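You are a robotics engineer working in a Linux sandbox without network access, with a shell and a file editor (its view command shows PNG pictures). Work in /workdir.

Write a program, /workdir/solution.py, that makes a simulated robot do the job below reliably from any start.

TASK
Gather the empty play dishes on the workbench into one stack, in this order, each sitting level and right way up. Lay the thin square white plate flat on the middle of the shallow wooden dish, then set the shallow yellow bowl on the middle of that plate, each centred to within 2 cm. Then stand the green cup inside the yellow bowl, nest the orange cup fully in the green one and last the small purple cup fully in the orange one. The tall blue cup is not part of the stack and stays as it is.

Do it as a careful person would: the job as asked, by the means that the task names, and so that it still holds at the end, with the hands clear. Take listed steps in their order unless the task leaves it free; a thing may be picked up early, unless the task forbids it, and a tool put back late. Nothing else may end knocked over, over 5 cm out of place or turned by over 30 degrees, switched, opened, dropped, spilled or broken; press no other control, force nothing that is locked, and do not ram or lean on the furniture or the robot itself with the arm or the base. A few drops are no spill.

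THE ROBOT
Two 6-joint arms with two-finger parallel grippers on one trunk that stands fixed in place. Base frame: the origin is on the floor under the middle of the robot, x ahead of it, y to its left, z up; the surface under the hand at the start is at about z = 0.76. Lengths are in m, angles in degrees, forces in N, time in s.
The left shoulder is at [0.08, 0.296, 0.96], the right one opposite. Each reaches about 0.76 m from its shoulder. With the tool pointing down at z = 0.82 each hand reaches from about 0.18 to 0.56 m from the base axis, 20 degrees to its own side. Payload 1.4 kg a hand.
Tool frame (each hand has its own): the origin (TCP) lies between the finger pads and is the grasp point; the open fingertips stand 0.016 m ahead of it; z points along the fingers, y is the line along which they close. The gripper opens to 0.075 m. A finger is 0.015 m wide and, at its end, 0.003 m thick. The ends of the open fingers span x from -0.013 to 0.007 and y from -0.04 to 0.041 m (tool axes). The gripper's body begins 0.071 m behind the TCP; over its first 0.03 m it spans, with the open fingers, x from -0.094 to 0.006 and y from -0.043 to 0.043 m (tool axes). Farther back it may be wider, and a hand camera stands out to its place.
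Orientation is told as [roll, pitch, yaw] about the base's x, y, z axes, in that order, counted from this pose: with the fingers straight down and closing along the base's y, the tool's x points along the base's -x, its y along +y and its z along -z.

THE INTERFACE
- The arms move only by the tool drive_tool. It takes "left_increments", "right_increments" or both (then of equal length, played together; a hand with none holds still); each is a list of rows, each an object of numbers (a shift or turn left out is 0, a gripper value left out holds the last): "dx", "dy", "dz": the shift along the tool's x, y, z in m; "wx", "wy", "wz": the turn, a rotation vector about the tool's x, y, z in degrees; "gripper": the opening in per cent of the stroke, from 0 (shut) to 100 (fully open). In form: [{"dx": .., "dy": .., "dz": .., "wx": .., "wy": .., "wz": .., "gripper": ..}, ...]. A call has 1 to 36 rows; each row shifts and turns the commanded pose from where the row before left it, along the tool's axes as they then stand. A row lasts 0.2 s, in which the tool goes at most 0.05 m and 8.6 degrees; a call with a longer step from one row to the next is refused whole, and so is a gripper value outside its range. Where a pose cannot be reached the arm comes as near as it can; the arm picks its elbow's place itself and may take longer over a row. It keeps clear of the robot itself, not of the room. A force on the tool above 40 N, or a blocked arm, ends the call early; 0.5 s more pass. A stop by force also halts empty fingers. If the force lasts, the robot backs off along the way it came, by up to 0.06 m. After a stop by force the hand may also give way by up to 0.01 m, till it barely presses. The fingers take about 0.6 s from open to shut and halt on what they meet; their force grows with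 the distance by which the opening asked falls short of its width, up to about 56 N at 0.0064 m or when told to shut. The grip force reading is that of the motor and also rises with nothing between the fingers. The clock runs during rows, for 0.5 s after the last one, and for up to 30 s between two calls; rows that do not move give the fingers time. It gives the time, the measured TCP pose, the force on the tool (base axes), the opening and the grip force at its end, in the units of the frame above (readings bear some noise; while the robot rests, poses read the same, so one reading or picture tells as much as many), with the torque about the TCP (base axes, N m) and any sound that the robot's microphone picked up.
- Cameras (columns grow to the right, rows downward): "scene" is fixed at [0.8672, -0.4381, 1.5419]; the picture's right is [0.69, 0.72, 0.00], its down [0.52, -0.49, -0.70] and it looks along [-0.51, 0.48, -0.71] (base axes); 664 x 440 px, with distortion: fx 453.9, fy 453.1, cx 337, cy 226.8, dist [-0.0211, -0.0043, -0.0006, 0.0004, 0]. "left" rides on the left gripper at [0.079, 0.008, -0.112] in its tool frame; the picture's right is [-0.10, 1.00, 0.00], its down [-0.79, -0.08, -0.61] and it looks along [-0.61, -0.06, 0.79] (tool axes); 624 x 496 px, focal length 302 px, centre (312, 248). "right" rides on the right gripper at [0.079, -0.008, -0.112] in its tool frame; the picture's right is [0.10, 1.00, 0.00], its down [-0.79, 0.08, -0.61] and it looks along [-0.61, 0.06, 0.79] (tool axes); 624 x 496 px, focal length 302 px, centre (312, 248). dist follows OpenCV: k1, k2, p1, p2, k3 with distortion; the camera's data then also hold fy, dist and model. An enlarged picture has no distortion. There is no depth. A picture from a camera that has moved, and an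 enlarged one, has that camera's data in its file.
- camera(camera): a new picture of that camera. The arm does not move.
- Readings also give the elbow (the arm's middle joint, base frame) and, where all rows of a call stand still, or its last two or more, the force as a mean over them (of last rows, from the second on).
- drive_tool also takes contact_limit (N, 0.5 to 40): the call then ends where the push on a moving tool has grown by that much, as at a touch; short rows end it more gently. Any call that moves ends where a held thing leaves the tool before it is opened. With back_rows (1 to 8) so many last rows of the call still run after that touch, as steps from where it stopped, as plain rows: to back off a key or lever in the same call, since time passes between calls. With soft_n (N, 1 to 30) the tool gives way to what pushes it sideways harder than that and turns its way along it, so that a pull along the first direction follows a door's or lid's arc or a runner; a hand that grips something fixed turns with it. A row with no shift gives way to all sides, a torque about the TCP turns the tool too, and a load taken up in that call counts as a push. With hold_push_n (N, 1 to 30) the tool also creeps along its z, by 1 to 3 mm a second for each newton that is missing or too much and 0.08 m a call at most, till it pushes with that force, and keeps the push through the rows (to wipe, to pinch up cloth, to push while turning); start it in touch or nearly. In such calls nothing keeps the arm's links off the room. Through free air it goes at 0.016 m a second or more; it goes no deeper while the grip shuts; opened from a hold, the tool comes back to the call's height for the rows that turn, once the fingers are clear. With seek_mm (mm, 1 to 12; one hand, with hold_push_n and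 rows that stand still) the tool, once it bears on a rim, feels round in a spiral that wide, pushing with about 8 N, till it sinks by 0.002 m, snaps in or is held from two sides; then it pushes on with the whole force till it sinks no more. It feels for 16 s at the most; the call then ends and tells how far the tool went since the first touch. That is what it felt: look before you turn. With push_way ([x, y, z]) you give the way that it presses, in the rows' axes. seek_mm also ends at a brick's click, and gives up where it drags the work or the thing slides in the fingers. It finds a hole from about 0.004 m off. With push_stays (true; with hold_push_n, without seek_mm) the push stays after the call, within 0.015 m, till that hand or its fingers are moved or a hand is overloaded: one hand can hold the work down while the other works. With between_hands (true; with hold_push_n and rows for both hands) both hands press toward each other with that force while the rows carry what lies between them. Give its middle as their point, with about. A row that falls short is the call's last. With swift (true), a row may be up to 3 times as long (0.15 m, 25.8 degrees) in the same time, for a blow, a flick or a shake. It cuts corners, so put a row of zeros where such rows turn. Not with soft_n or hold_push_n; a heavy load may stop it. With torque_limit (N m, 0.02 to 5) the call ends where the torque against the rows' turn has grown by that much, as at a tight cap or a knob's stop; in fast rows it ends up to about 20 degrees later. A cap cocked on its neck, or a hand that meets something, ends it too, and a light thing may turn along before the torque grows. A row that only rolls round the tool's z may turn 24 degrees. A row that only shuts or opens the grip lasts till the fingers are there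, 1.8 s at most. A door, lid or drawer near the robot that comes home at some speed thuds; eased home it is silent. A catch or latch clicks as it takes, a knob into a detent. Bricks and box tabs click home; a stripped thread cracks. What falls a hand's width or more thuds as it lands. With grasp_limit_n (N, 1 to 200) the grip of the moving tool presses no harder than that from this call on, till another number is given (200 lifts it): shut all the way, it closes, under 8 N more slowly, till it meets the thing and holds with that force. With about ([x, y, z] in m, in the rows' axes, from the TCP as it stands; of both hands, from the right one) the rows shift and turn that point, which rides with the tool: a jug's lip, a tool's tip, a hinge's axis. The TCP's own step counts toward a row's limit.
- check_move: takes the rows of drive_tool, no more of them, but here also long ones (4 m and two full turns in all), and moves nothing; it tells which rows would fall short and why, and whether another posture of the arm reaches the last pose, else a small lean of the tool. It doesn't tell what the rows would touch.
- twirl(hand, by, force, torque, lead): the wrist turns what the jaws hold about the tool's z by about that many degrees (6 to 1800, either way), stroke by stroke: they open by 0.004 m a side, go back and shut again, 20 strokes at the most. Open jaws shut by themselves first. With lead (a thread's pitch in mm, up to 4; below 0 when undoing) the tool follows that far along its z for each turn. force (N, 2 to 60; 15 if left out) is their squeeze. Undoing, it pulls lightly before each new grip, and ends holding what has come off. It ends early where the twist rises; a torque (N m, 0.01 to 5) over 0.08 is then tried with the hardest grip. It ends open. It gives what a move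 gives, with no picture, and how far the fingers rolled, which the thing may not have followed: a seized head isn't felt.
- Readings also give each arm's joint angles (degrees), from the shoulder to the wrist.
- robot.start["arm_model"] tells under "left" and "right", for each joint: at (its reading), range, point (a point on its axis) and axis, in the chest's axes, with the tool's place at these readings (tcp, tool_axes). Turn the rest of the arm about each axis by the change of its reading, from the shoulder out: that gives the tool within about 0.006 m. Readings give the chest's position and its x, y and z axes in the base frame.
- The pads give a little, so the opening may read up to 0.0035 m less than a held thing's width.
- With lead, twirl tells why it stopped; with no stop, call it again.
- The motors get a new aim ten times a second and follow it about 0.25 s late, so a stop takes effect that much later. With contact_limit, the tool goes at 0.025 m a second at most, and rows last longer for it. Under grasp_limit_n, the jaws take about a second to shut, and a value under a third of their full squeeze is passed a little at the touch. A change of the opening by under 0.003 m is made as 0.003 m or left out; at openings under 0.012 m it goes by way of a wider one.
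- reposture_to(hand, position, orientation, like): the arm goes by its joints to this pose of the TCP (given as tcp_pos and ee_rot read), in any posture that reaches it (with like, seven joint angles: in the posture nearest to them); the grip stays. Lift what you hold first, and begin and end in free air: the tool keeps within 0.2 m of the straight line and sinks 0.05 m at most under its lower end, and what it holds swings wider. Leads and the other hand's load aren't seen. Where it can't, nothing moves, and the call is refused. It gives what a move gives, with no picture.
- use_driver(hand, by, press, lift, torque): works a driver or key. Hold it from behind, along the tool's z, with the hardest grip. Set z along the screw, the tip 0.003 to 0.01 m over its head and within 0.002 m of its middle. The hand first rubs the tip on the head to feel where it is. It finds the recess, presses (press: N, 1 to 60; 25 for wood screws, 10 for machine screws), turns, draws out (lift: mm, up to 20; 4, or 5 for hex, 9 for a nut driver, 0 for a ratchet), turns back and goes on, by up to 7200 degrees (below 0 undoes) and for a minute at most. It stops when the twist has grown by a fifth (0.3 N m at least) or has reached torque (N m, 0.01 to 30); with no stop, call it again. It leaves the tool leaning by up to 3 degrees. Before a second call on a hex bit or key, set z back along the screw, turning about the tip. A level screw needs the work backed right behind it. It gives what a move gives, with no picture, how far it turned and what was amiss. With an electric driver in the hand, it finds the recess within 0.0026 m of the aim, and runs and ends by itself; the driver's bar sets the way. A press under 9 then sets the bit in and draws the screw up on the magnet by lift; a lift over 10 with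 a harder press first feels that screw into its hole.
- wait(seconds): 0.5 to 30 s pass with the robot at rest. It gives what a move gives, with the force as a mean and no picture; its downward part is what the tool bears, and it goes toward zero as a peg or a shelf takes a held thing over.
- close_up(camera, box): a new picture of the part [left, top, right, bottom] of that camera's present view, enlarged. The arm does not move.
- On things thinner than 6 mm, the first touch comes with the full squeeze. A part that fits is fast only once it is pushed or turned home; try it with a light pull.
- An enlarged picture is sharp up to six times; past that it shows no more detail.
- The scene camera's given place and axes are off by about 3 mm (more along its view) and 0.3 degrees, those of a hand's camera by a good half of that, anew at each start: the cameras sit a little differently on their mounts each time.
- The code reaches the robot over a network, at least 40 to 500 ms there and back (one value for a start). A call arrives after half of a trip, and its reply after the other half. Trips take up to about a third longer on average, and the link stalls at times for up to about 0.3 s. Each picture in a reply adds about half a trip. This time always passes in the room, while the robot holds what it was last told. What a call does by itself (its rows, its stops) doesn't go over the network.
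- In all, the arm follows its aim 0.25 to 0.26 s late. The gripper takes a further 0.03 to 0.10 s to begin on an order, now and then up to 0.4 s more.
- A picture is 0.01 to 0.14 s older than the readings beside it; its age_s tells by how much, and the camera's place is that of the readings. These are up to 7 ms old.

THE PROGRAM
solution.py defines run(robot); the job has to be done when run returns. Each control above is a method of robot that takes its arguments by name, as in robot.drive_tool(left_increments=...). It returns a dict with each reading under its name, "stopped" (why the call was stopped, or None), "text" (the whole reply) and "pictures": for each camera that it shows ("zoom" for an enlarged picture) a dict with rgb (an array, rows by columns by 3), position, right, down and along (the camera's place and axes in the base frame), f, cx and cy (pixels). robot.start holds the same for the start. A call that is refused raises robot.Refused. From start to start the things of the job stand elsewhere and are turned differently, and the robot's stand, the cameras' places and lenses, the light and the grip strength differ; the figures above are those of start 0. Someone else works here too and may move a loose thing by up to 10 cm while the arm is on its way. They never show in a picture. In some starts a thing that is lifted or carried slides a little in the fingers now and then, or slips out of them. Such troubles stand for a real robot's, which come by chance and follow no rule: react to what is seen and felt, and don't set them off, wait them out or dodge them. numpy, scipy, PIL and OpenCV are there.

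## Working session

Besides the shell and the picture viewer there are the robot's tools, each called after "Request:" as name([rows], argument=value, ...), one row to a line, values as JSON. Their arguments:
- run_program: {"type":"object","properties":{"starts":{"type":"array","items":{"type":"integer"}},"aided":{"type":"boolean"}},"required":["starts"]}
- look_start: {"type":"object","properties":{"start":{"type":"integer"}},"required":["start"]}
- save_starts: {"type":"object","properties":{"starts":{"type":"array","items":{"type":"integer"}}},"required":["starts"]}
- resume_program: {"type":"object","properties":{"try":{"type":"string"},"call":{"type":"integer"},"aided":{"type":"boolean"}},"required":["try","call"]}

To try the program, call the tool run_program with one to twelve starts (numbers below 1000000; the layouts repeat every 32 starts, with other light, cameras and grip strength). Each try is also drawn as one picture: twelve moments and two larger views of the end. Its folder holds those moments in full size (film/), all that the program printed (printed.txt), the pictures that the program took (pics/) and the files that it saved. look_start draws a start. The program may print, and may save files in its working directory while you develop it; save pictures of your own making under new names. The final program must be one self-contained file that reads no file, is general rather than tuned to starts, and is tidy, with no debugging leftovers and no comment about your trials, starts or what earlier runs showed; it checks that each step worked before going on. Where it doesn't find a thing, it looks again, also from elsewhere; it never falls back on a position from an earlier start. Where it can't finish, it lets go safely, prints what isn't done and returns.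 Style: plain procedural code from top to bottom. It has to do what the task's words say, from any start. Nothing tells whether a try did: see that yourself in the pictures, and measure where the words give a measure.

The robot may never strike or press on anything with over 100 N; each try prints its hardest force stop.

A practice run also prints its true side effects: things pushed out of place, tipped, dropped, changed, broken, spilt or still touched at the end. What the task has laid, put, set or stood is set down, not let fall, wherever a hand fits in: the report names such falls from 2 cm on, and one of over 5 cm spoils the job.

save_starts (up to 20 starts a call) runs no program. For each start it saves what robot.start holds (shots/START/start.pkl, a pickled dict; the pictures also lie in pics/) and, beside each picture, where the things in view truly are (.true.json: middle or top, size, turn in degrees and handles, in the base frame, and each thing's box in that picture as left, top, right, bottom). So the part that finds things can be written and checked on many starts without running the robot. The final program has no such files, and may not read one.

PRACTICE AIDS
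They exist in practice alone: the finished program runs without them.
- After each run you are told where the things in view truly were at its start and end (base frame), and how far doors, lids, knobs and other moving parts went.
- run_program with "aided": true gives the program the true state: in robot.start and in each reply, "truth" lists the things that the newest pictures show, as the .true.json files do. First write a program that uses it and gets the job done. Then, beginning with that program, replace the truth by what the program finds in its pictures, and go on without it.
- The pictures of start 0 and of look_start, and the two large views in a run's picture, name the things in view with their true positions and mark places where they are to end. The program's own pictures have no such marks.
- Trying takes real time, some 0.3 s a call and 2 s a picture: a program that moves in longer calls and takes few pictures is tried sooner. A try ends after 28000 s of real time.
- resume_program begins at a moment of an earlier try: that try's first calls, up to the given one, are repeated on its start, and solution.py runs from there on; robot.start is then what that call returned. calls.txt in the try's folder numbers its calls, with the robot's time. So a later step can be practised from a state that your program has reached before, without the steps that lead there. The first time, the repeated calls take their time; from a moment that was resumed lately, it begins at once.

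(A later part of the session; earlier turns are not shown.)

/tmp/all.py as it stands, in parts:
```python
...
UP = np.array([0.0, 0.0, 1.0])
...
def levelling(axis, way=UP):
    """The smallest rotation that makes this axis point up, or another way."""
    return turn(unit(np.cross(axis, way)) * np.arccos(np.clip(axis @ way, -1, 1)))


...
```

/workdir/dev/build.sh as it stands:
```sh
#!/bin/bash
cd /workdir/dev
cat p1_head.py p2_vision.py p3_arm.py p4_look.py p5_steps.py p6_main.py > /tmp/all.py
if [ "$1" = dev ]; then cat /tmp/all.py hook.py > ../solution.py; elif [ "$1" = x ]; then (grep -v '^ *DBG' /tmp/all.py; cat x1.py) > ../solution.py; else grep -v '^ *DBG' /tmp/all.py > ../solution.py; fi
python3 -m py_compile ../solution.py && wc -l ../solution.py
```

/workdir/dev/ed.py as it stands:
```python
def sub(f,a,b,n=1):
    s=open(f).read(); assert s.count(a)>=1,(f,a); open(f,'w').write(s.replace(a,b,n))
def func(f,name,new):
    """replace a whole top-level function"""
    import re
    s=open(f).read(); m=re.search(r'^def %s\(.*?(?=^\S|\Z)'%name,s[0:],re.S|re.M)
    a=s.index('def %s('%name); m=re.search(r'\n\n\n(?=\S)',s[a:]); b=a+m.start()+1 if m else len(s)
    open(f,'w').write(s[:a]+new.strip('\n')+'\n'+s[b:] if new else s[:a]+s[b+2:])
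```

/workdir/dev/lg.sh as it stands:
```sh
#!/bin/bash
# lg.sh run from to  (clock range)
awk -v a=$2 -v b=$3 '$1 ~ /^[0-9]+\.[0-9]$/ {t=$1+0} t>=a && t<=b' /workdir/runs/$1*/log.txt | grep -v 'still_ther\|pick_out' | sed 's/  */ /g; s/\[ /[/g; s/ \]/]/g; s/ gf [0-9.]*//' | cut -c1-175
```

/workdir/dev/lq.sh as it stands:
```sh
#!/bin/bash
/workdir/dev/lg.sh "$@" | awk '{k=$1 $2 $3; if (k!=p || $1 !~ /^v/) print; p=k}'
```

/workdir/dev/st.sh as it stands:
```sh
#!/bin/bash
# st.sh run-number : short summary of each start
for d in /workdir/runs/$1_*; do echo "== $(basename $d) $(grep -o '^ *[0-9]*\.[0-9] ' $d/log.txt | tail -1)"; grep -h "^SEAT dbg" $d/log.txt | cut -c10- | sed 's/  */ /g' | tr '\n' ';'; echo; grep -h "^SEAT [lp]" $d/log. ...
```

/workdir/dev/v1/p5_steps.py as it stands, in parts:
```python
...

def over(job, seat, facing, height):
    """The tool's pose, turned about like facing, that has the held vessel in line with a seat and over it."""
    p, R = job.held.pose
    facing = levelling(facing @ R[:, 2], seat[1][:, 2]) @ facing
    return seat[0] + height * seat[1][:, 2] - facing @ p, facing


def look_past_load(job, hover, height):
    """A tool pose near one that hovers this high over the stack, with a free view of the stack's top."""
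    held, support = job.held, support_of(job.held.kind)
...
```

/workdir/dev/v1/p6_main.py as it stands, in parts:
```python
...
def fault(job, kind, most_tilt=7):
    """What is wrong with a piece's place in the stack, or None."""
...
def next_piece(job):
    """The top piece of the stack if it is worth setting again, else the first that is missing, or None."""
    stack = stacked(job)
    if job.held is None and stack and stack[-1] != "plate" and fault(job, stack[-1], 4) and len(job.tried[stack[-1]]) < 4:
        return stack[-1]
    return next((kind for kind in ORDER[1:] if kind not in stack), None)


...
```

Request:
run_program(starts=[26], aided=true)

```text
start 26: the program ran to its end; ended at 240 s after 77 calls; force stops 0; side effects: nest cup tipped; nest cup is still touched; picture: runs/030_start26/film.png
truly, at the start (base frame, m): art tile middle [0.5, -0.2, 0.862], turned 90.0 degrees; coin dish middle [0.463, 0.141, 0.766], turned -112.0 degrees; bubble trough middle [0.474, 0.32, 0.781], turned 44.0 degrees; big nesting cup middle [0.42, 0.504, 0.79], turned 155.0 degrees; bubble cup top [0.474, 0.32, 0.764], turned 44.0 degrees; middle nesting cup middle [0.319, 0.121, 0.788], turned 160.0 degrees; small nesting cup middle [0.34, 0.364, 0.786], turned -51.0 degrees; nest cup top [0.319, 0.121, 0.764], turned 160.0 degrees; plastic cup middle [0.5, -0.2, 0.81], turned 90.0 degrees; rechargeable cell middle [0.597, -0.295, 0.791], turned -90.0 degrees; cell tester test button middle [0.61, -0.2, 0.789], slid to -0.0 (shut 0.0, open 0.003); rechargeable cell middle [0.639, -0.295, 0.791], turned -90.0 degrees; cell rack middle [0.66, -0.295, 0.769], turned -90.0 degrees; cell tester middle [0.65, -0.2, 0.798], turned -90.0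 degrees; rechargeable cell middle [0.681, -0.295, 0.791], turned -90.0 degrees; cell tester contact flap middle [0.69, -0.2, 0.84], turned to -0.0 degrees (shut 0.0, open 115.0)
truly, at the end (base frame, m): art tile middle [0.5, -0.2, 0.862], turned 90.0 degrees; coin dish middle [0.463, 0.141, 0.766], turned -112.0 degrees; bubble trough middle [0.474, 0.32, 0.781], turned 44.0 degrees; big nesting cup middle [0.42, 0.504, 0.79], turned 155.0 degrees; bubble cup top [0.474, 0.32, 0.764], turned 44.0 degrees; middle nesting cup middle [0.32, 0.121, 0.788], turned 159.0 degrees; small nesting cup middle [0.315, 0.356, 0.923], turned -111.0 degrees; game disc middle [0.64, 0.315, 0.791], turned -90.0 degrees; disc stand middle [0.64, 0.315, 0.778], turned 90.0 degrees; orange bench drawer middle [0.499, 0.31, 0.584], slid to 0.0 (shut 0.0, open 0.4); disc polisher lid middle [0.656, 0.135, 0.849], turned to -0.0 degrees (shut 0.0, open 100.0); disc polisher middle [0.66, 0.135, 0.801], turned -90.0 degrees
truly, parts that move: cell tester test button slides from 0 (shut) to 3 (open) mm: -0 at the start, -0 to -0 on the way, -0 at the end; cell tester contact flap turns from 0 (shut) to 115 (open) degrees: -0 at the start, -0 to -0 on the way, -0 at the end; disc polisher crank turns from 0 (shut) to 360 (open) degrees: 0 at the start, 0 to 0 on the way, 0 at the end; disc polisher lid turns from 0 (shut) to 100 (open) degrees: -0 at the start, -0 to -0 on the way, -0 at the end; orange bench drawer slides from 0 (shut) to 400 (open) mm: 0 at the start, 0 to 0 on the way, 0 at the end
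== orange 36 200 cost 0.0 x-up -0.59
in t 29 v11 open 15.4 gf 0.1 rel [ -6.7   2.6 -25.7] z 0.788 tilt 0
open t 46 v12 open 45.5 gf 0.1 rel [ -6.1   3.6 -24.1] z 0.788 tilt 0
lift t 48 v13 open 45.5 gf 0.0 rel [ -7.3   2.9 -24.5] z 0.8 tilt 1
wait t 73 v14 open 45.8 gf 0.1 rel [ -6.4   2.8 -25. ] z 0.802 tilt 0
free t 76 v15 open 15.8 gf 0.0 rel [ -5.8   1.3 -25.9] z 0.788 tilt 0
== orange 36 10 cost 0.0 x-up -0.59
in t 85 v18 open 15.8 gf 0.2 rel [ -5.6   1.6 -24.5] z 0.788 tilt 0
open t 102 v19 open 46.4 gf 0.2 rel [ -4.4   1.8 -23.3] z 0.789 tilt 1
lift t 104 v20 open 46.4 gf 0.0 rel [ -4.5   0.8 -24. ] z 0.799 tilt 1
wait t 130 v21 open 46.9 gf 0.1 rel [ -4.5   2.3 -24.9] z 0.801 tilt 2
free t 132 v22 open 16.3 gf 0.1 rel [ -5.1   3.6 -26. ] z 0.788 tilt 0
== purple 44 10 cost 0.8 x-up -0.69
in t 160 v25 open 16.1 gf 0.0 rel [ -6.5   3.9 -22.3] z 0.786 tilt 0
open t 187 v26 open 39.4 gf 0.0 rel [ -5.1   9.3 -26.4] z 0.788 tilt 5
lift t 188 v27 open 39.4 gf 0.0 rel [ -6.7   9.8 -26.5] z 0.798 tilt 5
wait t 214 v28 open 39.4 gf 0.1 rel [ -5.8   9.4 -27.4] z 0.798 tilt 6
free t 220 v29 open 33.9 gf 42.4 rel [ -6.9   5.4 -20.9] z 0.787 tilt 2
== green 20 10 cost 0.0 x-up -0.34
the green is not where it was
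== purple 0 10 cost 0.0 x-up -0.00
the purple is not where it was
```

```bash
cd /workdir/dev; ./lq.sh 030_start26 28 80 | grep -v "^ v\|error"; ./lq.sh 030_start26 158 225 | grep -v "^ v\|error"; python3 show.py 030_start26 11 12 14 25 26 29; sed -n 18,22p ../runs/030_start26/calls.txt | cut -c1-400
```

```text
 29.1 _run:reach r rows 5 at [325.7 118.4 813.7] miss [-0.4 1.2 0.6] F [0.1 1. 1.4] open 15.4 q [61 40 94 16 -18 29] 
 46.3 _run:send r rows 9 at [326.1 118.4 812.1] miss [0. 1.2 -1.] F [-1.2 -3.8 1.4] open 45.5 q [61 40 94 15 -17 29] 
 47.6 _run:drive r rows 3 at [325.3 116.1 824.5] miss [-0.8 -2.3 -2.6] F [0.2 -0.4 -3.] open 45.5 q [61 38 93 19 -17 29] 
 74.7 _run:reach r rows 3 at [325.8 117.9 814.3] miss [-0.3 0.7 1.2] F [0.5 -0.5 1.6] open 45.8 q [61 40 94 16 -18 29] 
 76.0 _run:grip r rows 2 at [326.8 117.7 813.9] miss [0.7 0.5 0.8] F [0. 0.3 1.3] open 15.8 q [61 40 94 16 -18 29] 
 78.2 _run:drive r rows 7 at [326.2 118.7 862.9] miss [-0.6 1. -1.] F [1.3 0.8 -2.6] open 15.8 q [61 35 89 25 -18 29] 
 158.9 _run:reach l rows 5 at [348.7 357.2 807.2] miss [1.6 -2.3 -1.2] F [0.1 -2.3 1.7] open 16.1 q [-4 15 136 25 44 -85] 
 159.8 _run:reach l rows 2 at [346.5 360.1 808.3] miss [-0.6 0.6 -0.1] F [1.3 -0.5 -1.8] open 16.1 q [-4 14 136 25 44 -85] 
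 186.6 _run:send l rows 9 at [349.1 361.7 814.4] miss [2. 2.2 6.] F [-0.8 -0.7 2.4] open 39.4 q [-4 13 136 25 44 -84] 
 187.9 _run:drive l rows 3 at [348.7 362.2 824.5] miss [-0.4 0.5 -4.9] F [0.8 -0.3 -2.7] open 39.4 q [-4 12 135 29 44 -84] 
 215.1 _run:reach l rows 4 at [345.5 359.9 813.8] miss [-1.6 0.4 5.4] F [-0.8 -0.2 8.] open 39.4 q [-4 13 136 26 44 -85] 
 216.1 _run:reach l rows 2 at [346.9 360.3 813.6] miss [-0.2 0.8 5.2] F [-4.4 0.2 12.2] open 39.4 q [-4 14 135 27 45 -85] 
 217.1 _run:reach l rows 2 at [346.9 360.7 813.2] miss [-0.2 1.2 4.8] F [-2.2 -1.9 16.4] open 39.4 q [-4 14 135 27 45 -85] 
 218.1 _run:reach l rows 2 at [347.1 360.5 812.5] miss [-0. 1. 4.1] F [-4.1 -3.4 20.3] open 39.4 q [-4 14 135 26 45 -85] 
 219.1 _run:reach l rows 2 at [347.3 360.8 812.] miss [0.2 1.3 3.6] F [-2.6 -3.9 22.8] open 39.4 q [-4 14 136 26 45 -84] 
 220.2 _run:grip l rows 2 at [350.9 365.6 807.9] miss [3.8 6.1 -0.5] F [-0.6 -1.8 14.6] open 33.9 q [-4 15 136 23 46 -85] 
 222.3 _run:drive l rows 7 at [347.7 359.6 839.4] miss [-3.2 -6. -18.5] F [-0.3 -1.4 -2.2] open 31.9 q [-2 8 133 33 41 -85] 
18 46.3 s drive_tool
19 46.3 s camera
20 47.6 s drive_tool
21 47.7 s camera
22 73.3 s wait
```

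View /tmp/a.png

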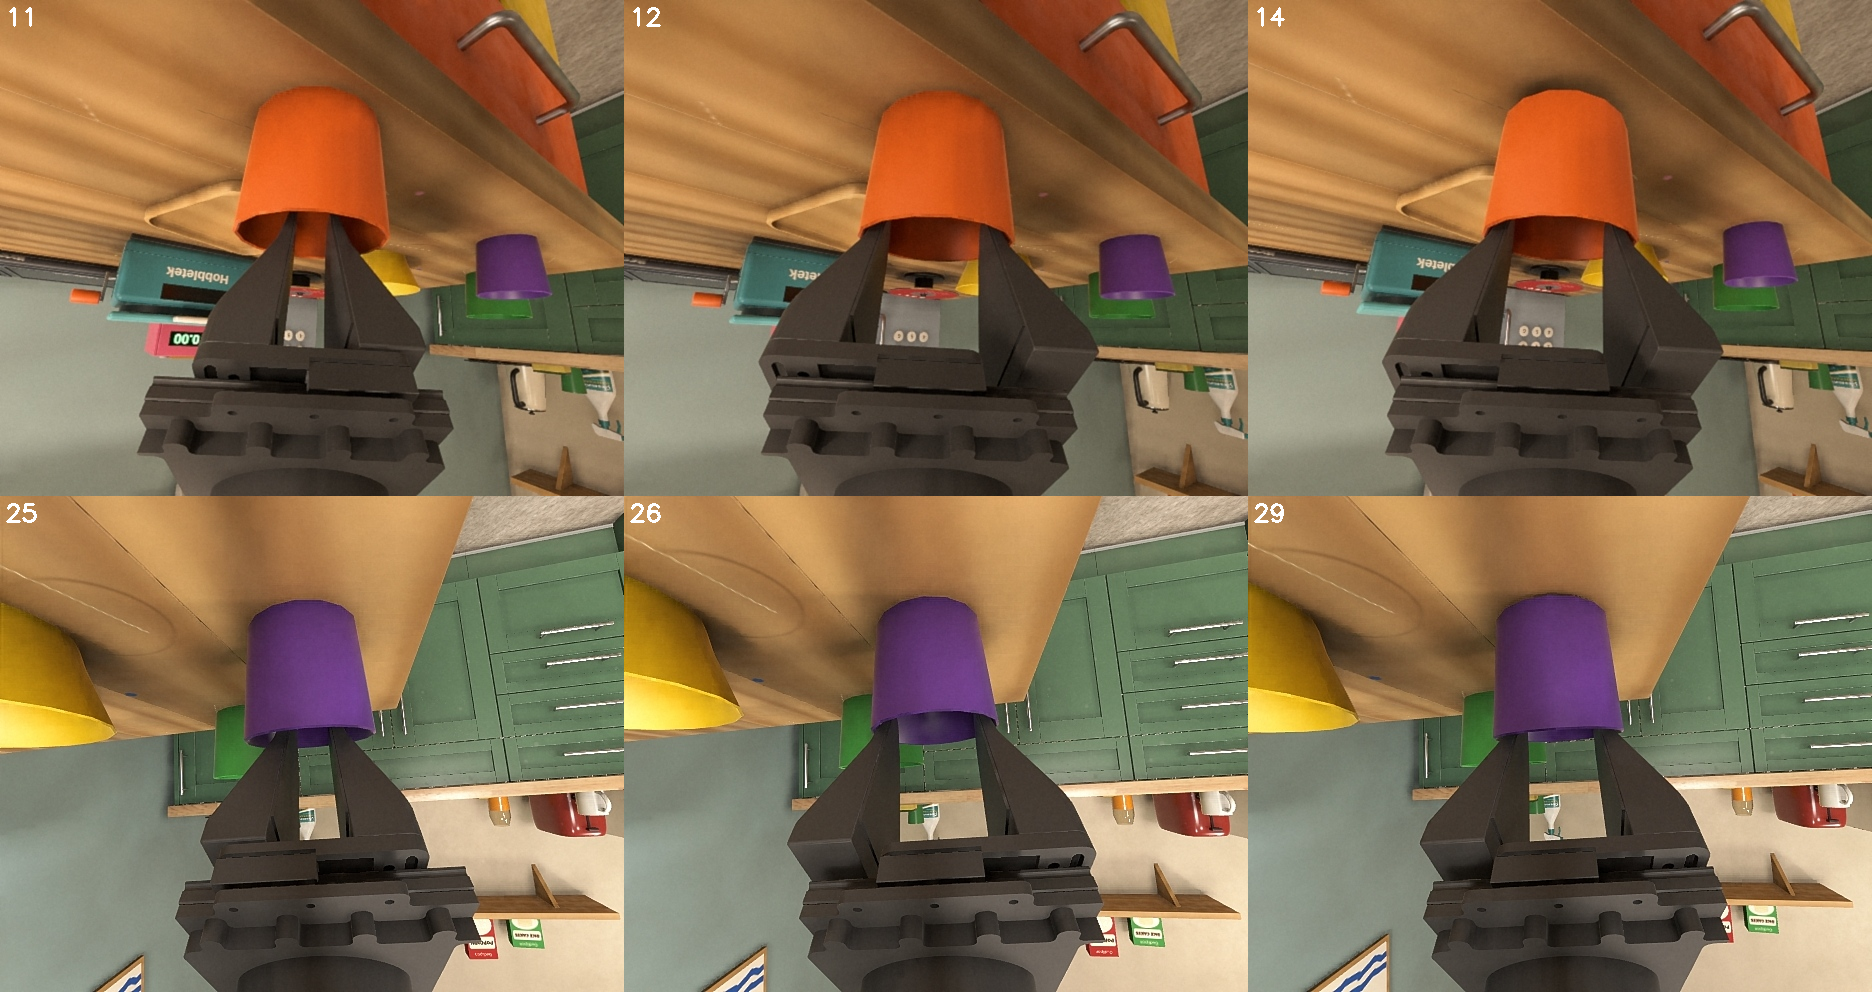

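```bash
cd /workdir/dev; python3 - <<'EOF'
from ed import *
f='p5_steps.py'
func(f,'over','''
def over(job, seat, facing, height):
    """The tool's pose, turned about like facing, that has the held vessel this high over a seat.
    It is held level, so that it comes down on the high side of a seat that leans."""
    p, R = job.held.pose
    facing = levelling(facing @ R[:, 2]) @ facing
    lean = seat[1][:, 2] * [1, 1, 0] * min(height + 0.015, 0.055)
    return seat[0] + lean + height * UP - facing @ p, facing
''')
sub('p6_main.py','fault(job, stack[-1], 4)','fault(job, stack[-1], 3)')
EOF
./build.sh dev
```

```text
1435 ../solution.py
```

Request:
run_program(starts=[27,28,31,14,18,19,21,22], aided=true)

```text
start 27: the program ran to its end; ended at 316 s after 170 calls; force stops 0; side effects: none; picture: runs/031_start27/film.png
truly, at the start (base frame, m): art tile middle [0.5, -0.3, 0.862], turned 90.0 degrees; coin dish middle [0.474, -0.121, 0.766], turned 112.0 degrees; bubble trough middle [0.481, 0.086, 0.781], turned 93.0 degrees; big nesting cup middle [0.503, 0.218, 0.79], turned -3.0 degrees; bubble cup top [0.481, 0.086, 0.764], turned 93.0 degrees; middle nesting cup middle [0.325, -0.121, 0.788], turned 1.0 degrees; nest cup top [0.503, 0.218, 0.764], turned -3.0 degrees; small nesting cup middle [0.377, 0.055, 0.786], turned -178.0 degrees; nest cup top [0.325, -0.121, 0.764], turned 1.0 degrees; plastic cup middle [0.5, -0.3, 0.81], turned 90.0 degrees; rechargeable cell middle [0.597, -0.395, 0.791], turned -90.0 degrees; circuit board contact flap middle [0.66, -0.502, 0.83], turned to -0.0 degrees (shut 0.0, open 115.0)
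truly, at the end (base frame, m): art tile middle [0.485, -0.128, 0.766], turned 117.0 degrees; coin dish middle [0.474, -0.121, 0.766], turned 112.0 degrees; bubble trough middle [0.489, -0.128, 0.789], turned 59.0 degrees; big nesting cup middle [0.488, -0.127, 0.806], turned 40.0 degrees; middle nesting cup middle [0.486, -0.127, 0.808], turned 115.0 degrees; nest cup top [0.49, -0.128, 0.78], turned 40.0 degrees; small nesting cup middle [0.485, -0.126, 0.81], turned 160.0 degrees; nest cup top [0.488, -0.128, 0.784], turned 115.0 degrees; plastic cup middle [0.501, -0.301, 0.81], turned 90.0 degrees; rechargeable cell middle [0.597, -0.395, 0.791], turned -90.0 degrees; circuit board contact flap middle [0.66, -0.502, 0.83], turned to -0.0 degrees (shut 0.0, open 115.0)
truly, parts that move: circuit board contact flap turns from 0 (shut) to 115 (open) degrees: -0 at the start, -0 to -0 on the way, -0 at the end; disc polisher lid turns from 0 (shut) to 100 (open) degrees: -0 at the start, -0 to -0 on the way, -0 at the end; counting coin bank reset button slides from 0 (shut) to 3 (open) mm: -0 at the start, -0 to -0 on the way, -0 at the end; toy safe number button slides from 0 (shut) to 3 (open) mm: -0 at the start, -0 to -0 on the way, -0 at the end; cell tester test button slides from 0 (shut) to 3 (open) mm: -0 at the start, -0 to -0 on the way, -0 at the end; cell tester contact flap turns from 0 (shut) to 115 (open) degrees: -0 at the start, -0 to -0 on the way, -0 at the end; disc polisher crank turns from 0 (shut) to 360 (open) degrees: 0 at the start, 0 to 0 on the way, 0 at the end; orange bench drawer slides from 0 (shut) to 400 (open) mm: 0 at the start, 0 to 0 on the way, 0 at the end
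315s v61 The stack is complete.

start 28: the program ran to its end; ended at 337 s after 204 calls; force stops 0; side effects: none; picture: runs/031_start28/film.png
truly, at the start (base frame, m): art tile middle [0.55, -0.2, 0.862], turned 90.0 degrees; coin dish middle [0.515, 0.125, 0.766], turned 83.0 degrees; bubble trough middle [0.549, 0.376, 0.781], turned 80.0 degrees; big nesting cup middle [0.438, 0.495, 0.79], turned 10.0 degrees; bubble cup top [0.549, 0.376, 0.764], turned 80.0 degrees; middle nesting cup middle [0.365, 0.189, 0.788], turned 129.0 degrees; nest cup top [0.438, 0.495, 0.764], turned 10.0 degrees; small nesting cup middle [0.429, 0.343, 0.786], turned 93.0 degrees; nest cup top [0.365, 0.189, 0.764], turned 129.0 degrees; plastic cup middle [0.55, -0.2, 0.81], turned 90.0 degrees; rechargeable cell middle [0.647, -0.295, 0.791], turned -90.0 degrees; cell tester test button middle [0.66, -0.2, 0.789], slid to -0.0 (shut 0.0, open 0.003); rechargeable cell middle [0.689, -0.295, 0.791], turned -90.0 degrees; circuit board contact flap middle [0.71, -0.402, 0.83], turned to -0.0 degrees (shut 0.0, open 115.0); cell rack middle [0.71, -0.295, 0.769], turned -90.0 degrees; cell tester middle [0.7, -0.2, 0.798], turned -90.0 degrees
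truly, at the end (base frame, m): art tile middle [0.515, 0.132, 0.766], turned 161.0 degrees; coin dish middle [0.515, 0.125, 0.766], turned 82.0 degrees; bubble trough middle [0.513, 0.14, 0.788], turned 56.0 degrees; big nesting cup middle [0.515, 0.141, 0.806], turned 13.0 degrees; bubble cup top [0.513, 0.14, 0.772], turned 56.0 degrees; middle nesting cup middle [0.516, 0.142, 0.808], turned -106.0 degrees; nest cup top [0.513, 0.139, 0.78], turned 13.0 degrees; small nesting cup middle [0.517, 0.143, 0.81], turned 93.0 degrees; nest cup top [0.514, 0.14, 0.784], turned -106.0 degrees
truly, parts that move: cell tester test button slides from 0 (shut) to 3 (open) mm: -0 at the start, -0 to -0 on the way, -0 at the end; circuit board contact flap turns from 0 (shut) to 115 (open) degrees: -0 at the start, -0 to -0 on the way, -0 at the end; disc polisher lid turns from 0 (shut) to 100 (open) degrees: -0 at the start, -0 to -0 on the way, -0 at the end; disc polisher crank turns from 0 (shut) to 360 (open) degrees: 0 at the start, 0 to 0 on the way, 0 at the end; cell tester contact flap turns from 0 (shut) to 115 (open) degrees: -0 at the start, -0 to -0 on the way, -0 at the end; toy safe door turns from 0 (shut) to 110 (open) degrees: 0 at the start, 0 to 0 on the way, 0 at the end; toy safe number button slides from 0 (shut) to 3 (open) mm: -0 at the start, -0 to -0 on the way, -0 at the end; yellow bench drawer slides from 0 (shut) to 400 (open) mm: 0 at the start, 0 to 0 on the way, 0 at the end
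89s v22 Trying again: the bowl is not where it was.
337s v77 Not done: the green is tilted by 7 degrees.

start 31: the program ran to its end; ended at 564 s after 266 calls; force stops 0; side effects: none; picture: runs/031_start31/film.png
truly, at the start (base frame, m): art tile middle [0.55, -0.25, 0.862], turned 90.0 degrees; coin dish middle [0.589, -0.062, 0.766], turned 108.0 degrees; bubble trough middle [0.603, 0.281, 0.781], turned 11.0 degrees; big nesting cup middle [0.559, 0.152, 0.79], turned -166.0 degrees; bubble cup top [0.603, 0.281, 0.764], turned 11.0 degrees; middle nesting cup middle [0.423, 0.014, 0.788], turned -132.0 degrees; nest cup top [0.559, 0.152, 0.764], turned -166.0 degrees; small nesting cup middle [0.374, 0.127, 0.786], turned -149.0 degrees; nest cup top [0.423, 0.014, 0.764], turned -132.0 degrees; plastic cup middle [0.55, -0.25, 0.81], turned 90.0 degrees; rechargeable cell middle [0.647, -0.345, 0.791], turned -90.0 degrees
truly, at the end (base frame, m): art tile middle [0.594, -0.059, 0.766], turned 100.0 degrees; coin dish middle [0.589, -0.062, 0.766], turned 108.0 degrees; bubble trough middle [0.6, -0.061, 0.788], turned 25.0 degrees; big nesting cup middle [0.601, -0.06, 0.806], turned -144.0 degrees; bubble cup top [0.6, -0.061, 0.772], turned 25.0 degrees; middle nesting cup middle [0.603, -0.061, 0.808], turned -90.0 degrees; nest cup top [0.599, -0.062, 0.78], turned -144.0 degrees; small nesting cup middle [0.604, -0.06, 0.81], turned -149.0 degrees; nest cup top [0.601, -0.062, 0.784], turned -90.0 degrees
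truly, parts that move: disc polisher lid turns from 0 (shut) to 100 (open) degrees: -0 at the start, -0 to -0 on the way, -0 at the end; disc polisher crank turns from 0 (shut) to 360 (open) degrees: 0 at the start, 0 to 0 on the way, 0 at the end; toy safe door turns from 0 (shut) to 110 (open) degrees: 0 at the start, 0 to 0 on the way, 0 at the end; cell tester test button slides from 0 (shut) to 3 (open) mm: -0 at the start, -0 to -0 on the way, -0 at the end; cell tester contact flap turns from 0 (shut) to 115 (open) degrees: -0 at the start, -0 to -0 on the way, -0 at the end; orange bench drawer slides from 0 (shut) to 400 (open) mm: 0 at the start, 0 to 0 on the way, 0 at the end; toy safe number button slides from 0 (shut) to 3 (open) mm: -0 at the start, -0 to -0 on the way, -0 at the end; coin bank drawer slides from 0 (shut) to 85 (open) mm: 0 at the start, 0 to 0 on the way, 0 at the end
562s v90 The stack is complete.

start 14: the program ran to its end; ended at 268 s after 164 calls; force stops 0; side effects: none; picture: runs/031_start14/film.png
truly, at the start (base frame, m): art tile middle [0.212, -0.566, 0.862], turned 45.0 degrees; coin dish middle [0.395, -0.344, 0.766], turned 77.0 degrees; bubble trough middle [0.585, -0.199, 0.781], turned -36.0 degrees; big nesting cup middle [0.492, -0.035, 0.79], turned -26.0 degrees; bubble cup top [0.585, -0.199, 0.764], turned -36.0 degrees; middle nesting cup middle [0.318, -0.198, 0.788], turned 3.0 degrees; nest cup top [0.492, -0.035, 0.764], turned -26.0 degrees; small nesting cup middle [0.401, -0.136, 0.786], turned -73.0 degrees; nest cup top [0.318, -0.198, 0.764], turned 3.0 degrees; plastic cup middle [0.212, -0.566, 0.81], turned 45.0 degrees; cell tester test button middle [0.29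, -0.643, 0.789], slid to -0.0 (shut 0.0, open 0.003); rechargeable cell middle [0.214, -0.701, 0.791], turned -135.0 degrees; cell tester contact flap middle [0.347, -0.7, 0.84], turned to -0.0 degrees (shut 0.0, open 115.0); rechargeable cell middle [0.243, -0.731, 0.791], turned -135.0 degrees; cell tester middle [0.318, -0.672, 0.798], turned -135.0 degrees; rechargeable cell middle [0.273, -0.761, 0.791], turned -135.0 degrees
truly, at the end (base frame, m): art tile middle [0.405, -0.343, 0.766], turned 173.0 degrees; coin dish middle [0.395, -0.344, 0.766], turned 77.0 degrees; bubble trough middle [0.407, -0.345, 0.789], turned -158.0 degrees; big nesting cup middle [0.409, -0.344, 0.807], turned -45.0 degrees; bubble cup top [0.407, -0.345, 0.772], turned -158.0 degrees; middle nesting cup middle [0.409, -0.342, 0.808], turned 26.0 degrees; nest cup top [0.407, -0.345, 0.78], turned -45.0 degrees; small nesting cup middle [0.409, -0.342, 0.81], turned -90.0 degrees; nest cup top [0.408, -0.344, 0.784], turned 26.0 degrees; plastic cup middle [0.212, -0.566, 0.81], turned 45.0 degrees; disc polisher crank middle [0.442, -0.562, 0.822], turned to 0.0 degrees (shut 0.0, open 360.0); cell tester contact flap middle [0.347, -0.7, 0.84], turned to -0.0 degrees (shut 0.0, open 115.0); cell tester test button middle [0.29, -0.643, 0.789], slid to -0.0 (shut 0.0, open 0.003); disc polisher lid middle [0.511, -0.488, 0.849], turned to -0.0 degrees (shut 0.0, open 100.0); cell tester middle [0.318, -0.672, 0.798], turned -135.0 degrees; rechargeable cell middle [0.214, -0.701, 0.791], turned -135.0 degrees
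truly, parts that move: cell tester test button slides from 0 (shut) to 3 (open) mm: -0 at the start, -0 to -0 on the way, -0 at the end; cell tester contact flap turns from 0 (shut) to 115 (open) degrees: -0 at the start, -0 to -0 on the way, -0 at the end; disc polisher crank turns from 0 (shut) to 360 (open) degrees: 0 at the start, 0 to 0 on the way, 0 at the end; disc polisher lid turns from 0 (shut) to 100 (open) degrees: -0 at the start, -0 to -0 on the way, -0 at the end; orange bench drawer slides from 0 (shut) to 400 (open) mm: 0 at the start, 0 to 0 on the way, 0 at the end; toy safe number button slides from 0 (shut) to 3 (open) mm: -0 at the start, -0 to -0 on the way, -0 at the end
268s v61 The stack is complete.

start 18: the program ran to its end; ended at 306 s after 169 calls; force stops 0; side effects: none; picture: runs/031_start18/film.png
truly, at the start (base frame, m): art tile middle [0.5, -0.3, 0.862], turned 90.0 degrees; coin dish middle [0.477, 0.03, 0.766], turned -171.0 degrees; bubble trough middle [0.497, 0.262, 0.781], turned -9.0 degrees; big nesting cup middle [0.5, 0.402, 0.79], turned -75.0 degrees; bubble cup top [0.497, 0.262, 0.764], turned -9.0 degrees; middle nesting cup middle [0.311, 0.151, 0.788], turned -93.0 degrees; small nesting cup middle [0.377, 0.24, 0.786], turned -94.0 degrees; nest cup top [0.311, 0.151, 0.764], turned -93.0 degrees; plastic cup middle [0.5, -0.3, 0.81], turned 90.0 degrees; rechargeable cell middle [0.597, -0.395, 0.791], turned -90.0 degrees; game disc middle [0.64, 0.255, 0.791], turned -90.0 degrees; cell tester test button middle [0.61, -0.3, 0.789], slid to -0.0 (shut 0.0, open 0.003); rechargeable cell middle [0.639, -0.395, 0.791], turned -90.0 degrees; disc stand middle [0.64, 0.255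, 0.778], turned 90.0 degrees; circuit board contact flap middle [0.66, -0.502, 0.83], turned to -0.0 degrees (shut 0.0, open 115.0); disc polisher lid middle [0.656, 0.075, 0.849], turned to -0.0 degrees (shut 0.0, open 100.0)
truly, at the end (base frame, m): art tile middle [0.486, 0.017, 0.766], turned 99.0 degrees; coin dish middle [0.477, 0.03, 0.766], turned -171.0 degrees; bubble trough middle [0.488, 0.018, 0.789], turned -46.0 degrees; big nesting cup middle [0.488, 0.017, 0.807], turned -112.0 degrees; middle nesting cup middle [0.487, 0.018, 0.808], turned 161.0 degrees; small nesting cup middle [0.486, 0.018, 0.81], turned 152.0 degrees; plastic cup middle [0.5, -0.3, 0.81], turned 90.0 degrees
truly, parts that move: cell tester test button slides from 0 (shut) to 3 (open) mm: -0 at the start, -0 to -0 on the way, -0 at the end; circuit board contact flap turns from 0 (shut) to 115 (open) degrees: -0 at the start, -0 to -0 on the way, -0 at the end; disc polisher lid turns from 0 (shut) to 100 (open) degrees: -0 at the start, -0 to -0 on the way, -0 at the end; cell tester contact flap turns from 0 (shut) to 115 (open) degrees: -0 at the start, -0 to -0 on the way, -0 at the end; disc polisher crank turns from 0 (shut) to 360 (open) degrees: 0 at the start, 0 to 0 on the way, 0 at the end; counting coin bank reset button slides from 0 (shut) to 3 (open) mm: -0 at the start, -0 to -0 on the way, -0 at the end; toy safe number button slides from 0 (shut) to 3 (open) mm: -0 at the start, -0 to -0 on the way, -0 at the end; orange bench drawer slides from 0 (shut) to 400 (open) mm: 0 at the start, 0 to 0 on the way, 0 at the end
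306s v61 The stack is complete.

start 19: the program ran to its end; ended at 343 s after 192 calls; force stops 0; side effects: none; picture: runs/031_start19/film.png
truly, at the start (base frame, m): art tile middle [0.55, -0.3, 0.862], turned 90.0 degrees; coin dish middle [0.525, 0.004, 0.766], turned -82.0 degrees; bubble trough middle [0.538, 0.164, 0.781], turned 34.0 degrees; big nesting cup middle [0.393, 0.215, 0.79], turned 45.0 degrees; bubble cup top [0.538, 0.164, 0.764], turned 34.0 degrees; middle nesting cup middle [0.386, -0.033, 0.788], turned -75.0 degrees; small nesting cup middle [0.357, 0.079, 0.786], turned 174.0 degrees; nest cup top [0.386, -0.033, 0.764], turned -75.0 degrees; plastic cup middle [0.55, -0.3, 0.81], turned 90.0 degrees; rechargeable cell middle [0.647, -0.395, 0.791], turned -90.0 degrees
truly, at the end (base frame, m): art tile middle [0.526, -0.003, 0.766], turned 106.0 degrees; coin dish middle [0.525, 0.004, 0.766], turned -82.0 degrees; bubble trough middle [0.528, -0.008, 0.789], turned 37.0 degrees; big nesting cup middle [0.528, -0.008, 0.807], turned -50.0 degrees; bubble cup top [0.528, -0.008, 0.772], turned 37.0 degrees; middle nesting cup middle [0.528, -0.007, 0.809], turned -21.0 degrees; nest cup top [0.528, -0.007, 0.781], turned -50.0 degrees; small nesting cup middle [0.527, -0.007, 0.811], turned 121.0 degrees; nest cup top [0.528, -0.007, 0.785], turned -21.0 degrees; plastic cup middle [0.55, -0.3, 0.81], turned 90.0 degrees
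truly, parts that move: disc polisher lid turns from 0 (shut) to 100 (open) degrees: -0 at the start, -0 to -0 on the way, -0 at the end; disc polisher crank turns from 0 (shut) to 360 (open) degrees: 0 at the start, 0 to 0 on the way, 0 at the end; toy safe number button slides from 0 (shut) to 3 (open) mm: -0 at the start, -0 to -0 on the way, -0 at the end; cell tester contact flap turns from 0 (shut) to 115 (open) degrees: -0 at the start, -0 to -0 on the way, -0 at the end; cell tester test button slides from 0 (shut) to 3 (open) mm: -0 at the start, -0 to -0 on the way, -0 at the end; orange bench drawer slides from 0 (shut) to 400 (open) mm: 0 at the start, 0 to 0 on the way, 0 at the end; circuit board contact flap turns from 0 (shut) to 115 (open) degrees: -0 at the start, -0 to -0 on the way, -0 at the end
270s v57 Trying again: the purple is not where it was.
342s v69 The stack is complete.

start 21: the program ran to its end; ended at 289 s after 169 calls; force stops 0; side effects: none; picture: runs/031_start21/film.png
truly, at the start (base frame, m): art tile middle [0.55, -0.2, 0.862], turned 90.0 degrees; coin dish middle [0.519, 0.046, 0.766], turned -144.0 degrees; bubble trough middle [0.542, 0.268, 0.781], turned 1.0 degrees; big nesting cup middle [0.453, 0.418, 0.79], turned 30.0 degrees; bubble cup top [0.542, 0.268, 0.764], turned 1.0 degrees; middle nesting cup middle [0.404, 0.21, 0.788], turned 79.0 degrees; nest cup top [0.453, 0.418, 0.764], turned 30.0 degrees; small nesting cup middle [0.44, 0.302, 0.786], turned -179.0 degrees; nest cup top [0.404, 0.21, 0.764], turned 79.0 degrees; plastic cup middle [0.55, -0.2, 0.81], turned 90.0 degrees; rechargeable cell middle [0.647, -0.295, 0.791], turned -90.0 degrees; cell tester test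 button middle [0.66, -0.2, 0.789], slid to -0.0 (shut 0.0, open 0.003); rechargeable cell middle [0.689, -0.295, 0.791], turned -90.0 degrees; circuit board contact flap middle [0.71, -0.402, 0.83], turned to -0.0 degrees (shut 0.0, open 115.0); cell rack middle [0.71, -0.295, 0.769], turned -90.0 degrees; cell tester middle [0.7, -0.2, 0.798], turned -90.0 degrees
truly, at the end (base frame, m): art tile middle [0.529, 0.042, 0.766], turned 135.0 degrees; coin dish middle [0.519, 0.046, 0.766], turned -144.0 degrees; bubble trough middle [0.533, 0.039, 0.789], turned -65.0 degrees; big nesting cup middle [0.532, 0.04, 0.806], turned 28.0 degrees; middle nesting cup middle [0.531, 0.04, 0.808], turned -8.0 degrees; small nesting cup middle [0.53, 0.04, 0.81], turned 105.0 degrees
truly, parts that move: cell tester test button slides from 0 (shut) to 3 (open) mm: -0 at the start, -0 to -0 on the way, -0 at the end; circuit board contact flap turns from 0 (shut) to 115 (open) degrees: -0 at the start, -0 to -0 on the way, -0 at the end; disc polisher lid turns from 0 (shut) to 100 (open) degrees: -0 at the start, -0 to -0 on the way, -0 at the end; disc polisher crank turns from 0 (shut) to 360 (open) degrees: 0 at the start, 0 to 0 on the way, 0 at the end; cell tester contact flap turns from 0 (shut) to 115 (open) degrees: -0 at the start, -0 to -0 on the way, -0 at the end; counting coin bank reset button slides from 0 (shut) to 3 (open) mm: -0 at the start, -0 to -0 on the way, -0 at the end; yellow bench drawer slides from 0 (shut) to 400 (open) mm: 0 at the start, 0 to 0 on the way, 0 at the end; toy safe door turns from 0 (shut) to 110 (open) degrees: 0 at the start, 0 to 0 on the way, 0 at the end
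289s v64 The stack is complete.

start 22: the program ran to its end; ended at 416 s after 196 calls; force stops 0; side effects: none; picture: runs/031_start22/film.png
truly, at the start (base frame, m): art tile middle [0.6, -0.25, 0.862], turned 90.0 degrees; coin dish middle [0.567, -0.017, 0.766], turned -55.0 degrees; bubble trough middle [0.601, 0.148, 0.781], turned 3.0 degrees; big nesting cup middle [0.466, 0.285, 0.79], turned -68.0 degrees; bubble cup top [0.601, 0.148, 0.764], turned 3.0 degrees; middle nesting cup middle [0.43, 0.033, 0.788], turned 90.0 degrees; nest cup top [0.466, 0.285, 0.764], turned -68.0 degrees; small nesting cup middle [0.499, 0.153, 0.786], turned 173.0 degrees; nest cup top [0.43, 0.033, 0.764], turned 90.0 degrees; plastic cup middle [0.6, -0.25, 0.81], turned 90.0 degrees
truly, at the end (base frame, m): art tile middle [0.561, -0.015, 0.766], turned 109.0 degrees; coin dish middle [0.567, -0.017, 0.766], turned -56.0 degrees; bubble trough middle [0.563, -0.013, 0.788], turned -4.0 degrees; big nesting cup middle [0.564, -0.011, 0.806], turned -163.0 degrees; bubble cup top [0.563, -0.013, 0.772], turned -4.0 degrees; middle nesting cup middle [0.564, -0.01, 0.808], turned 57.0 degrees; nest cup top [0.563, -0.014, 0.78], turned -163.0 degrees; small nesting cup middle [0.564, -0.008, 0.81], turned -154.0 degrees; nest cup top [0.563, -0.013, 0.784], turned 57.0 degrees
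truly, parts that move: cell tester test button slides from 0 (shut) to 3 (open) mm: -0 at the start, -0 to -0 on the way, -0 at the end; circuit board contact flap turns from 0 (shut) to 115 (open) degrees: -0 at the start, -0 to -0 on the way, -0 at the end; cell tester contact flap turns from 0 (shut) to 115 (open) degrees: -0 at the start, -0 to -0 on the way, -0 at the end; disc polisher lid turns from 0 (shut) to 100 (open) degrees: -0 at the start, -0 to -0 on the way, -0 at the end; disc polisher crank turns from 0 (shut) to 360 (open) degrees: 0 at the start, 0 to 0 on the way, 0 at the end; orange bench drawer slides from 0 (shut) to 400 (open) mm: 0 at the start, 0 to 0 on the way, 0 at the end; counting coin bank reset button slides from 0 (shut) to 3 (open) mm: -0 at the start, -0 to -0 on the way, -0 at the end; toy safe door turns from 0 (shut) to 110 (open) degrees: 0 at the start, 0 to 0 on the way, 0 at the end
262s v43 Trying again: the orange is not where it was.
414s v66 The stack is complete.
```

```bash
cd /workdir/dev; ./st.sh 031 | grep -v "^pl\|^ or\|^ gr"; python3 t23.py 031 | sort -k2,2 -s
```

```text
== 031_start14  268.1 
[ 9. -1. 39.] 61 168.0;[11. 1. 0.] 0 173.0;[11. 1. 0.] 0 173.0;
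 bo 4/3mm 0/0d | gr 2/1mm 3/3d
END pl 10/10mm 0/0d | bo 4/3mm 0/0d | gr 2/2mm 4/4d | or 4/2mm 5/4d z3 | pu 3/0mm 6/4d z3
== 031_start18  305.7 
[ 2. -13. 40.] 61 99.0;[ 9. -13. 0.] 0 99.0;[ 9. -13. 0.] 0 99.0;
 bo 3/2mm 0/0d | gr 2/1mm 3/3d
END pl 15/16mm 0/0d | bo 3/2mm 0/0d | gr 1/1mm 3/3d | or 2/1mm 3/3d z7 | pu 2/1mm 3/3d z5
== 031_start19  342.1 
[ 1. -6. 36.] 55 98.0;[ 1. -7. 0.] 0 106.0;[ 1. -7. 0.] 0 106.0;
 bo 5/4mm 0/0d | gr 1/1mm 2/1d
END pl 7/7mm 0/0d | bo 6/5mm 0/0d | gr 1/0mm 2/1d | or 2/1mm 0/1d z4 | pu 3/1mm 1/1d z4
== 031_start21  289.1 
[10. -7. 39.] 62 125.0;[14. -9. 25.] 34 136.0;[10. -4. 0.] 0 135.0;
 bo 6/5mm 0/0d | gr 1/0mm 2/1d
END pl 11/11mm 0/0d | bo 6/5mm 0/0d | gr 1/1mm 4/5d | or 2/1mm 4/5d z6 | pu 3/1mm 4/5d z6
== 031_start22  414.3 
[-2. 4. 37.] 54 124.0;[-6. 2. 0.] 0 109.0;[-6. 2. 0.] 0 109.0;
 bo 6/5mm 0/0d | gr 0/0mm 1/2d
 bo 6/5mm 0/0d | gr 1/0mm 1/2d
END pl 6/6mm 0/0d | bo 5/3mm 0/0d | gr 2/2mm 7/7d | or 2/1mm 7/7d z6 | pu 2/2mm 8/7d z6
== 031_start27  314.9 
[ 5. -4. 39.] 55 111.0;[11. -7. 0.] 0 117.0;[11. -7. 0.] 0 117.0;
 bo 4/4mm 0/0d | gr 1/0mm 3/2d
END pl 14/13mm 0/0d | bo 4/4mm 0/0d | gr 1/1mm 5/4d | or 2/2mm 5/4d z4 | pu 2/1mm 3/4d z6
== 031_start28  336.6 
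[-1. -3. 33.] 48 172.0;[0. 7. 0.] 0 161.0;[0. 7. 0.] 0 161.0;
 bo 5/5mm 0/0d | gr 2/1mm 5/4d
 bo 9/8mm 0/0d | gr 0/1mm 2/5d
END pl 8/7mm 0/0d | bo 8/8mm 0/0d | gr 3/2mm 7/7d | or 2/1mm 8/7d z4 | pu 3/1mm 9/7d z7
== 031_start31  562.0 
[ 1. 3. 33.] 47 108.0;[5. 3. 0.] 0 100.0;[5. 3. 0.] 0 100.0;
 bo 1/2mm 0/0d | gr 2/1mm 3/3d
 bo 3/3mm 0/0d | gr 2/1mm 4/3d
 bo 6/5mm 0/0d | gr 2/0mm 3/1d
END pl 7/6mm 0/0d | bo 5/6mm 0/0d | gr 2/1mm 4/7d | or 1/2mm 7/7d z8 | pu 3/1mm 7/7d z7
start14 green  held [0.1 0.3] after [-2.5  1.4] (3) pitch 60
start18 green  held [ 0.3 -0.3] after [-0.7  2.6] (3) pitch 61
start19 green  held [ 0.4 -0.2] after [0.6 1.4] (1) pitch 17
start21 green  held [0.1 0. ] after [ 1.6 -0.3] (1) pitch 24
start22 green  held [-0.1  0.2] after [0.2 1.2] (2) pitch 9
start27 green  held [0.2 0.3] after [0.7 2.5] (2) pitch 7
start28 green  held [-0.1  0.1] after [-0.2  1.9] (5) pitch 62
start31 green  held [-0.   0.3] after [2.  2.3] (1) pitch 7
start14 orange held [ 0.  -0.4] before [ 1.  -2.7] (3) change [ 0.6 -0.7] after [ 1.6 -3.4] (4) pitch 52
start18 orange held [ 0.1 -0.2] before [ 1.7 -2. ] (3) change [0.5 3.5] after [2.2 1.5] (3) pitch 24
start19 orange held [-0.   0.1] before [0.5 1.4] (1) change [ 1.4 -1.5] after [ 1.9 -0. ] (1) pitch 17
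start21 orange held [-0.1 -0.2] before [ 1.6 -0.3] (1) change [0.8 3.8] after [2.4 3.5] (5) pitch 24
start22 orange held [0.5 1. ] before [ 1.1 -0.6] (2) change [ 0.8 -5.5] after [ 1.8 -6.1] (7) pitch 10
start27 orange held [-0.5 -0. ] before [ 0.8 -2.5] (2) change [ 1.5 -1.2] after [ 2.3 -3.7] (4) pitch 52
start28 orange held [0.1 0.1] before [-0.7 -1.8] (5) change [-1.8 -5.1] after [-2.5 -6.9] (7) pitch 51
start31 orange held [-0.1  0.2] before [0.4 3. ] (1) change [-2.1 -5. ] after [-1.7 -2. ] (5) pitch 17
start14 purple held [-0.  -0.1] before [ 1.  -3.6] (4) change [ 0.1 -0.7] after [ 1.1 -4.3] (4) pitch 52
start18 purple held [0.4 0.4] before [2.2 1.4] (3) change [ 0.5 -0.4] after [2.8 1. ] (3) pitch 23
start19 purple held [ 0.1 -0. ] before [1.  1.6] (1) change [0.1 0.2] after [1.1 1.8] (1) pitch 17
start21 purple held [-0.1 -0.2] before [2.2 3.7] (5) change [0.  0.1] after [2.2 3.7] (5) pitch 24
start22 purple held [0.3 0.5] before [-4.4  4.6] (7) change [-0.1  0.3] after [-4.5  4.9] (7) pitch 8
start27 purple held [ 0.3 -0.1] before [2.4 3.6] (4) change [0.3 0.3] after [2.7 4. ] (4) pitch 51
start28 purple held [ 0.1 -0.1] before [-3.6 -6.3] (7) change [-0.1 -0. ] after [-3.7 -6.3] (7) pitch 62
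start31 purple held [ 0.1 -0.3] before [-1.4 -2.2] (5) change [-1.2 -1.2] after [-2.6 -3.4] (7) pitch 1
```

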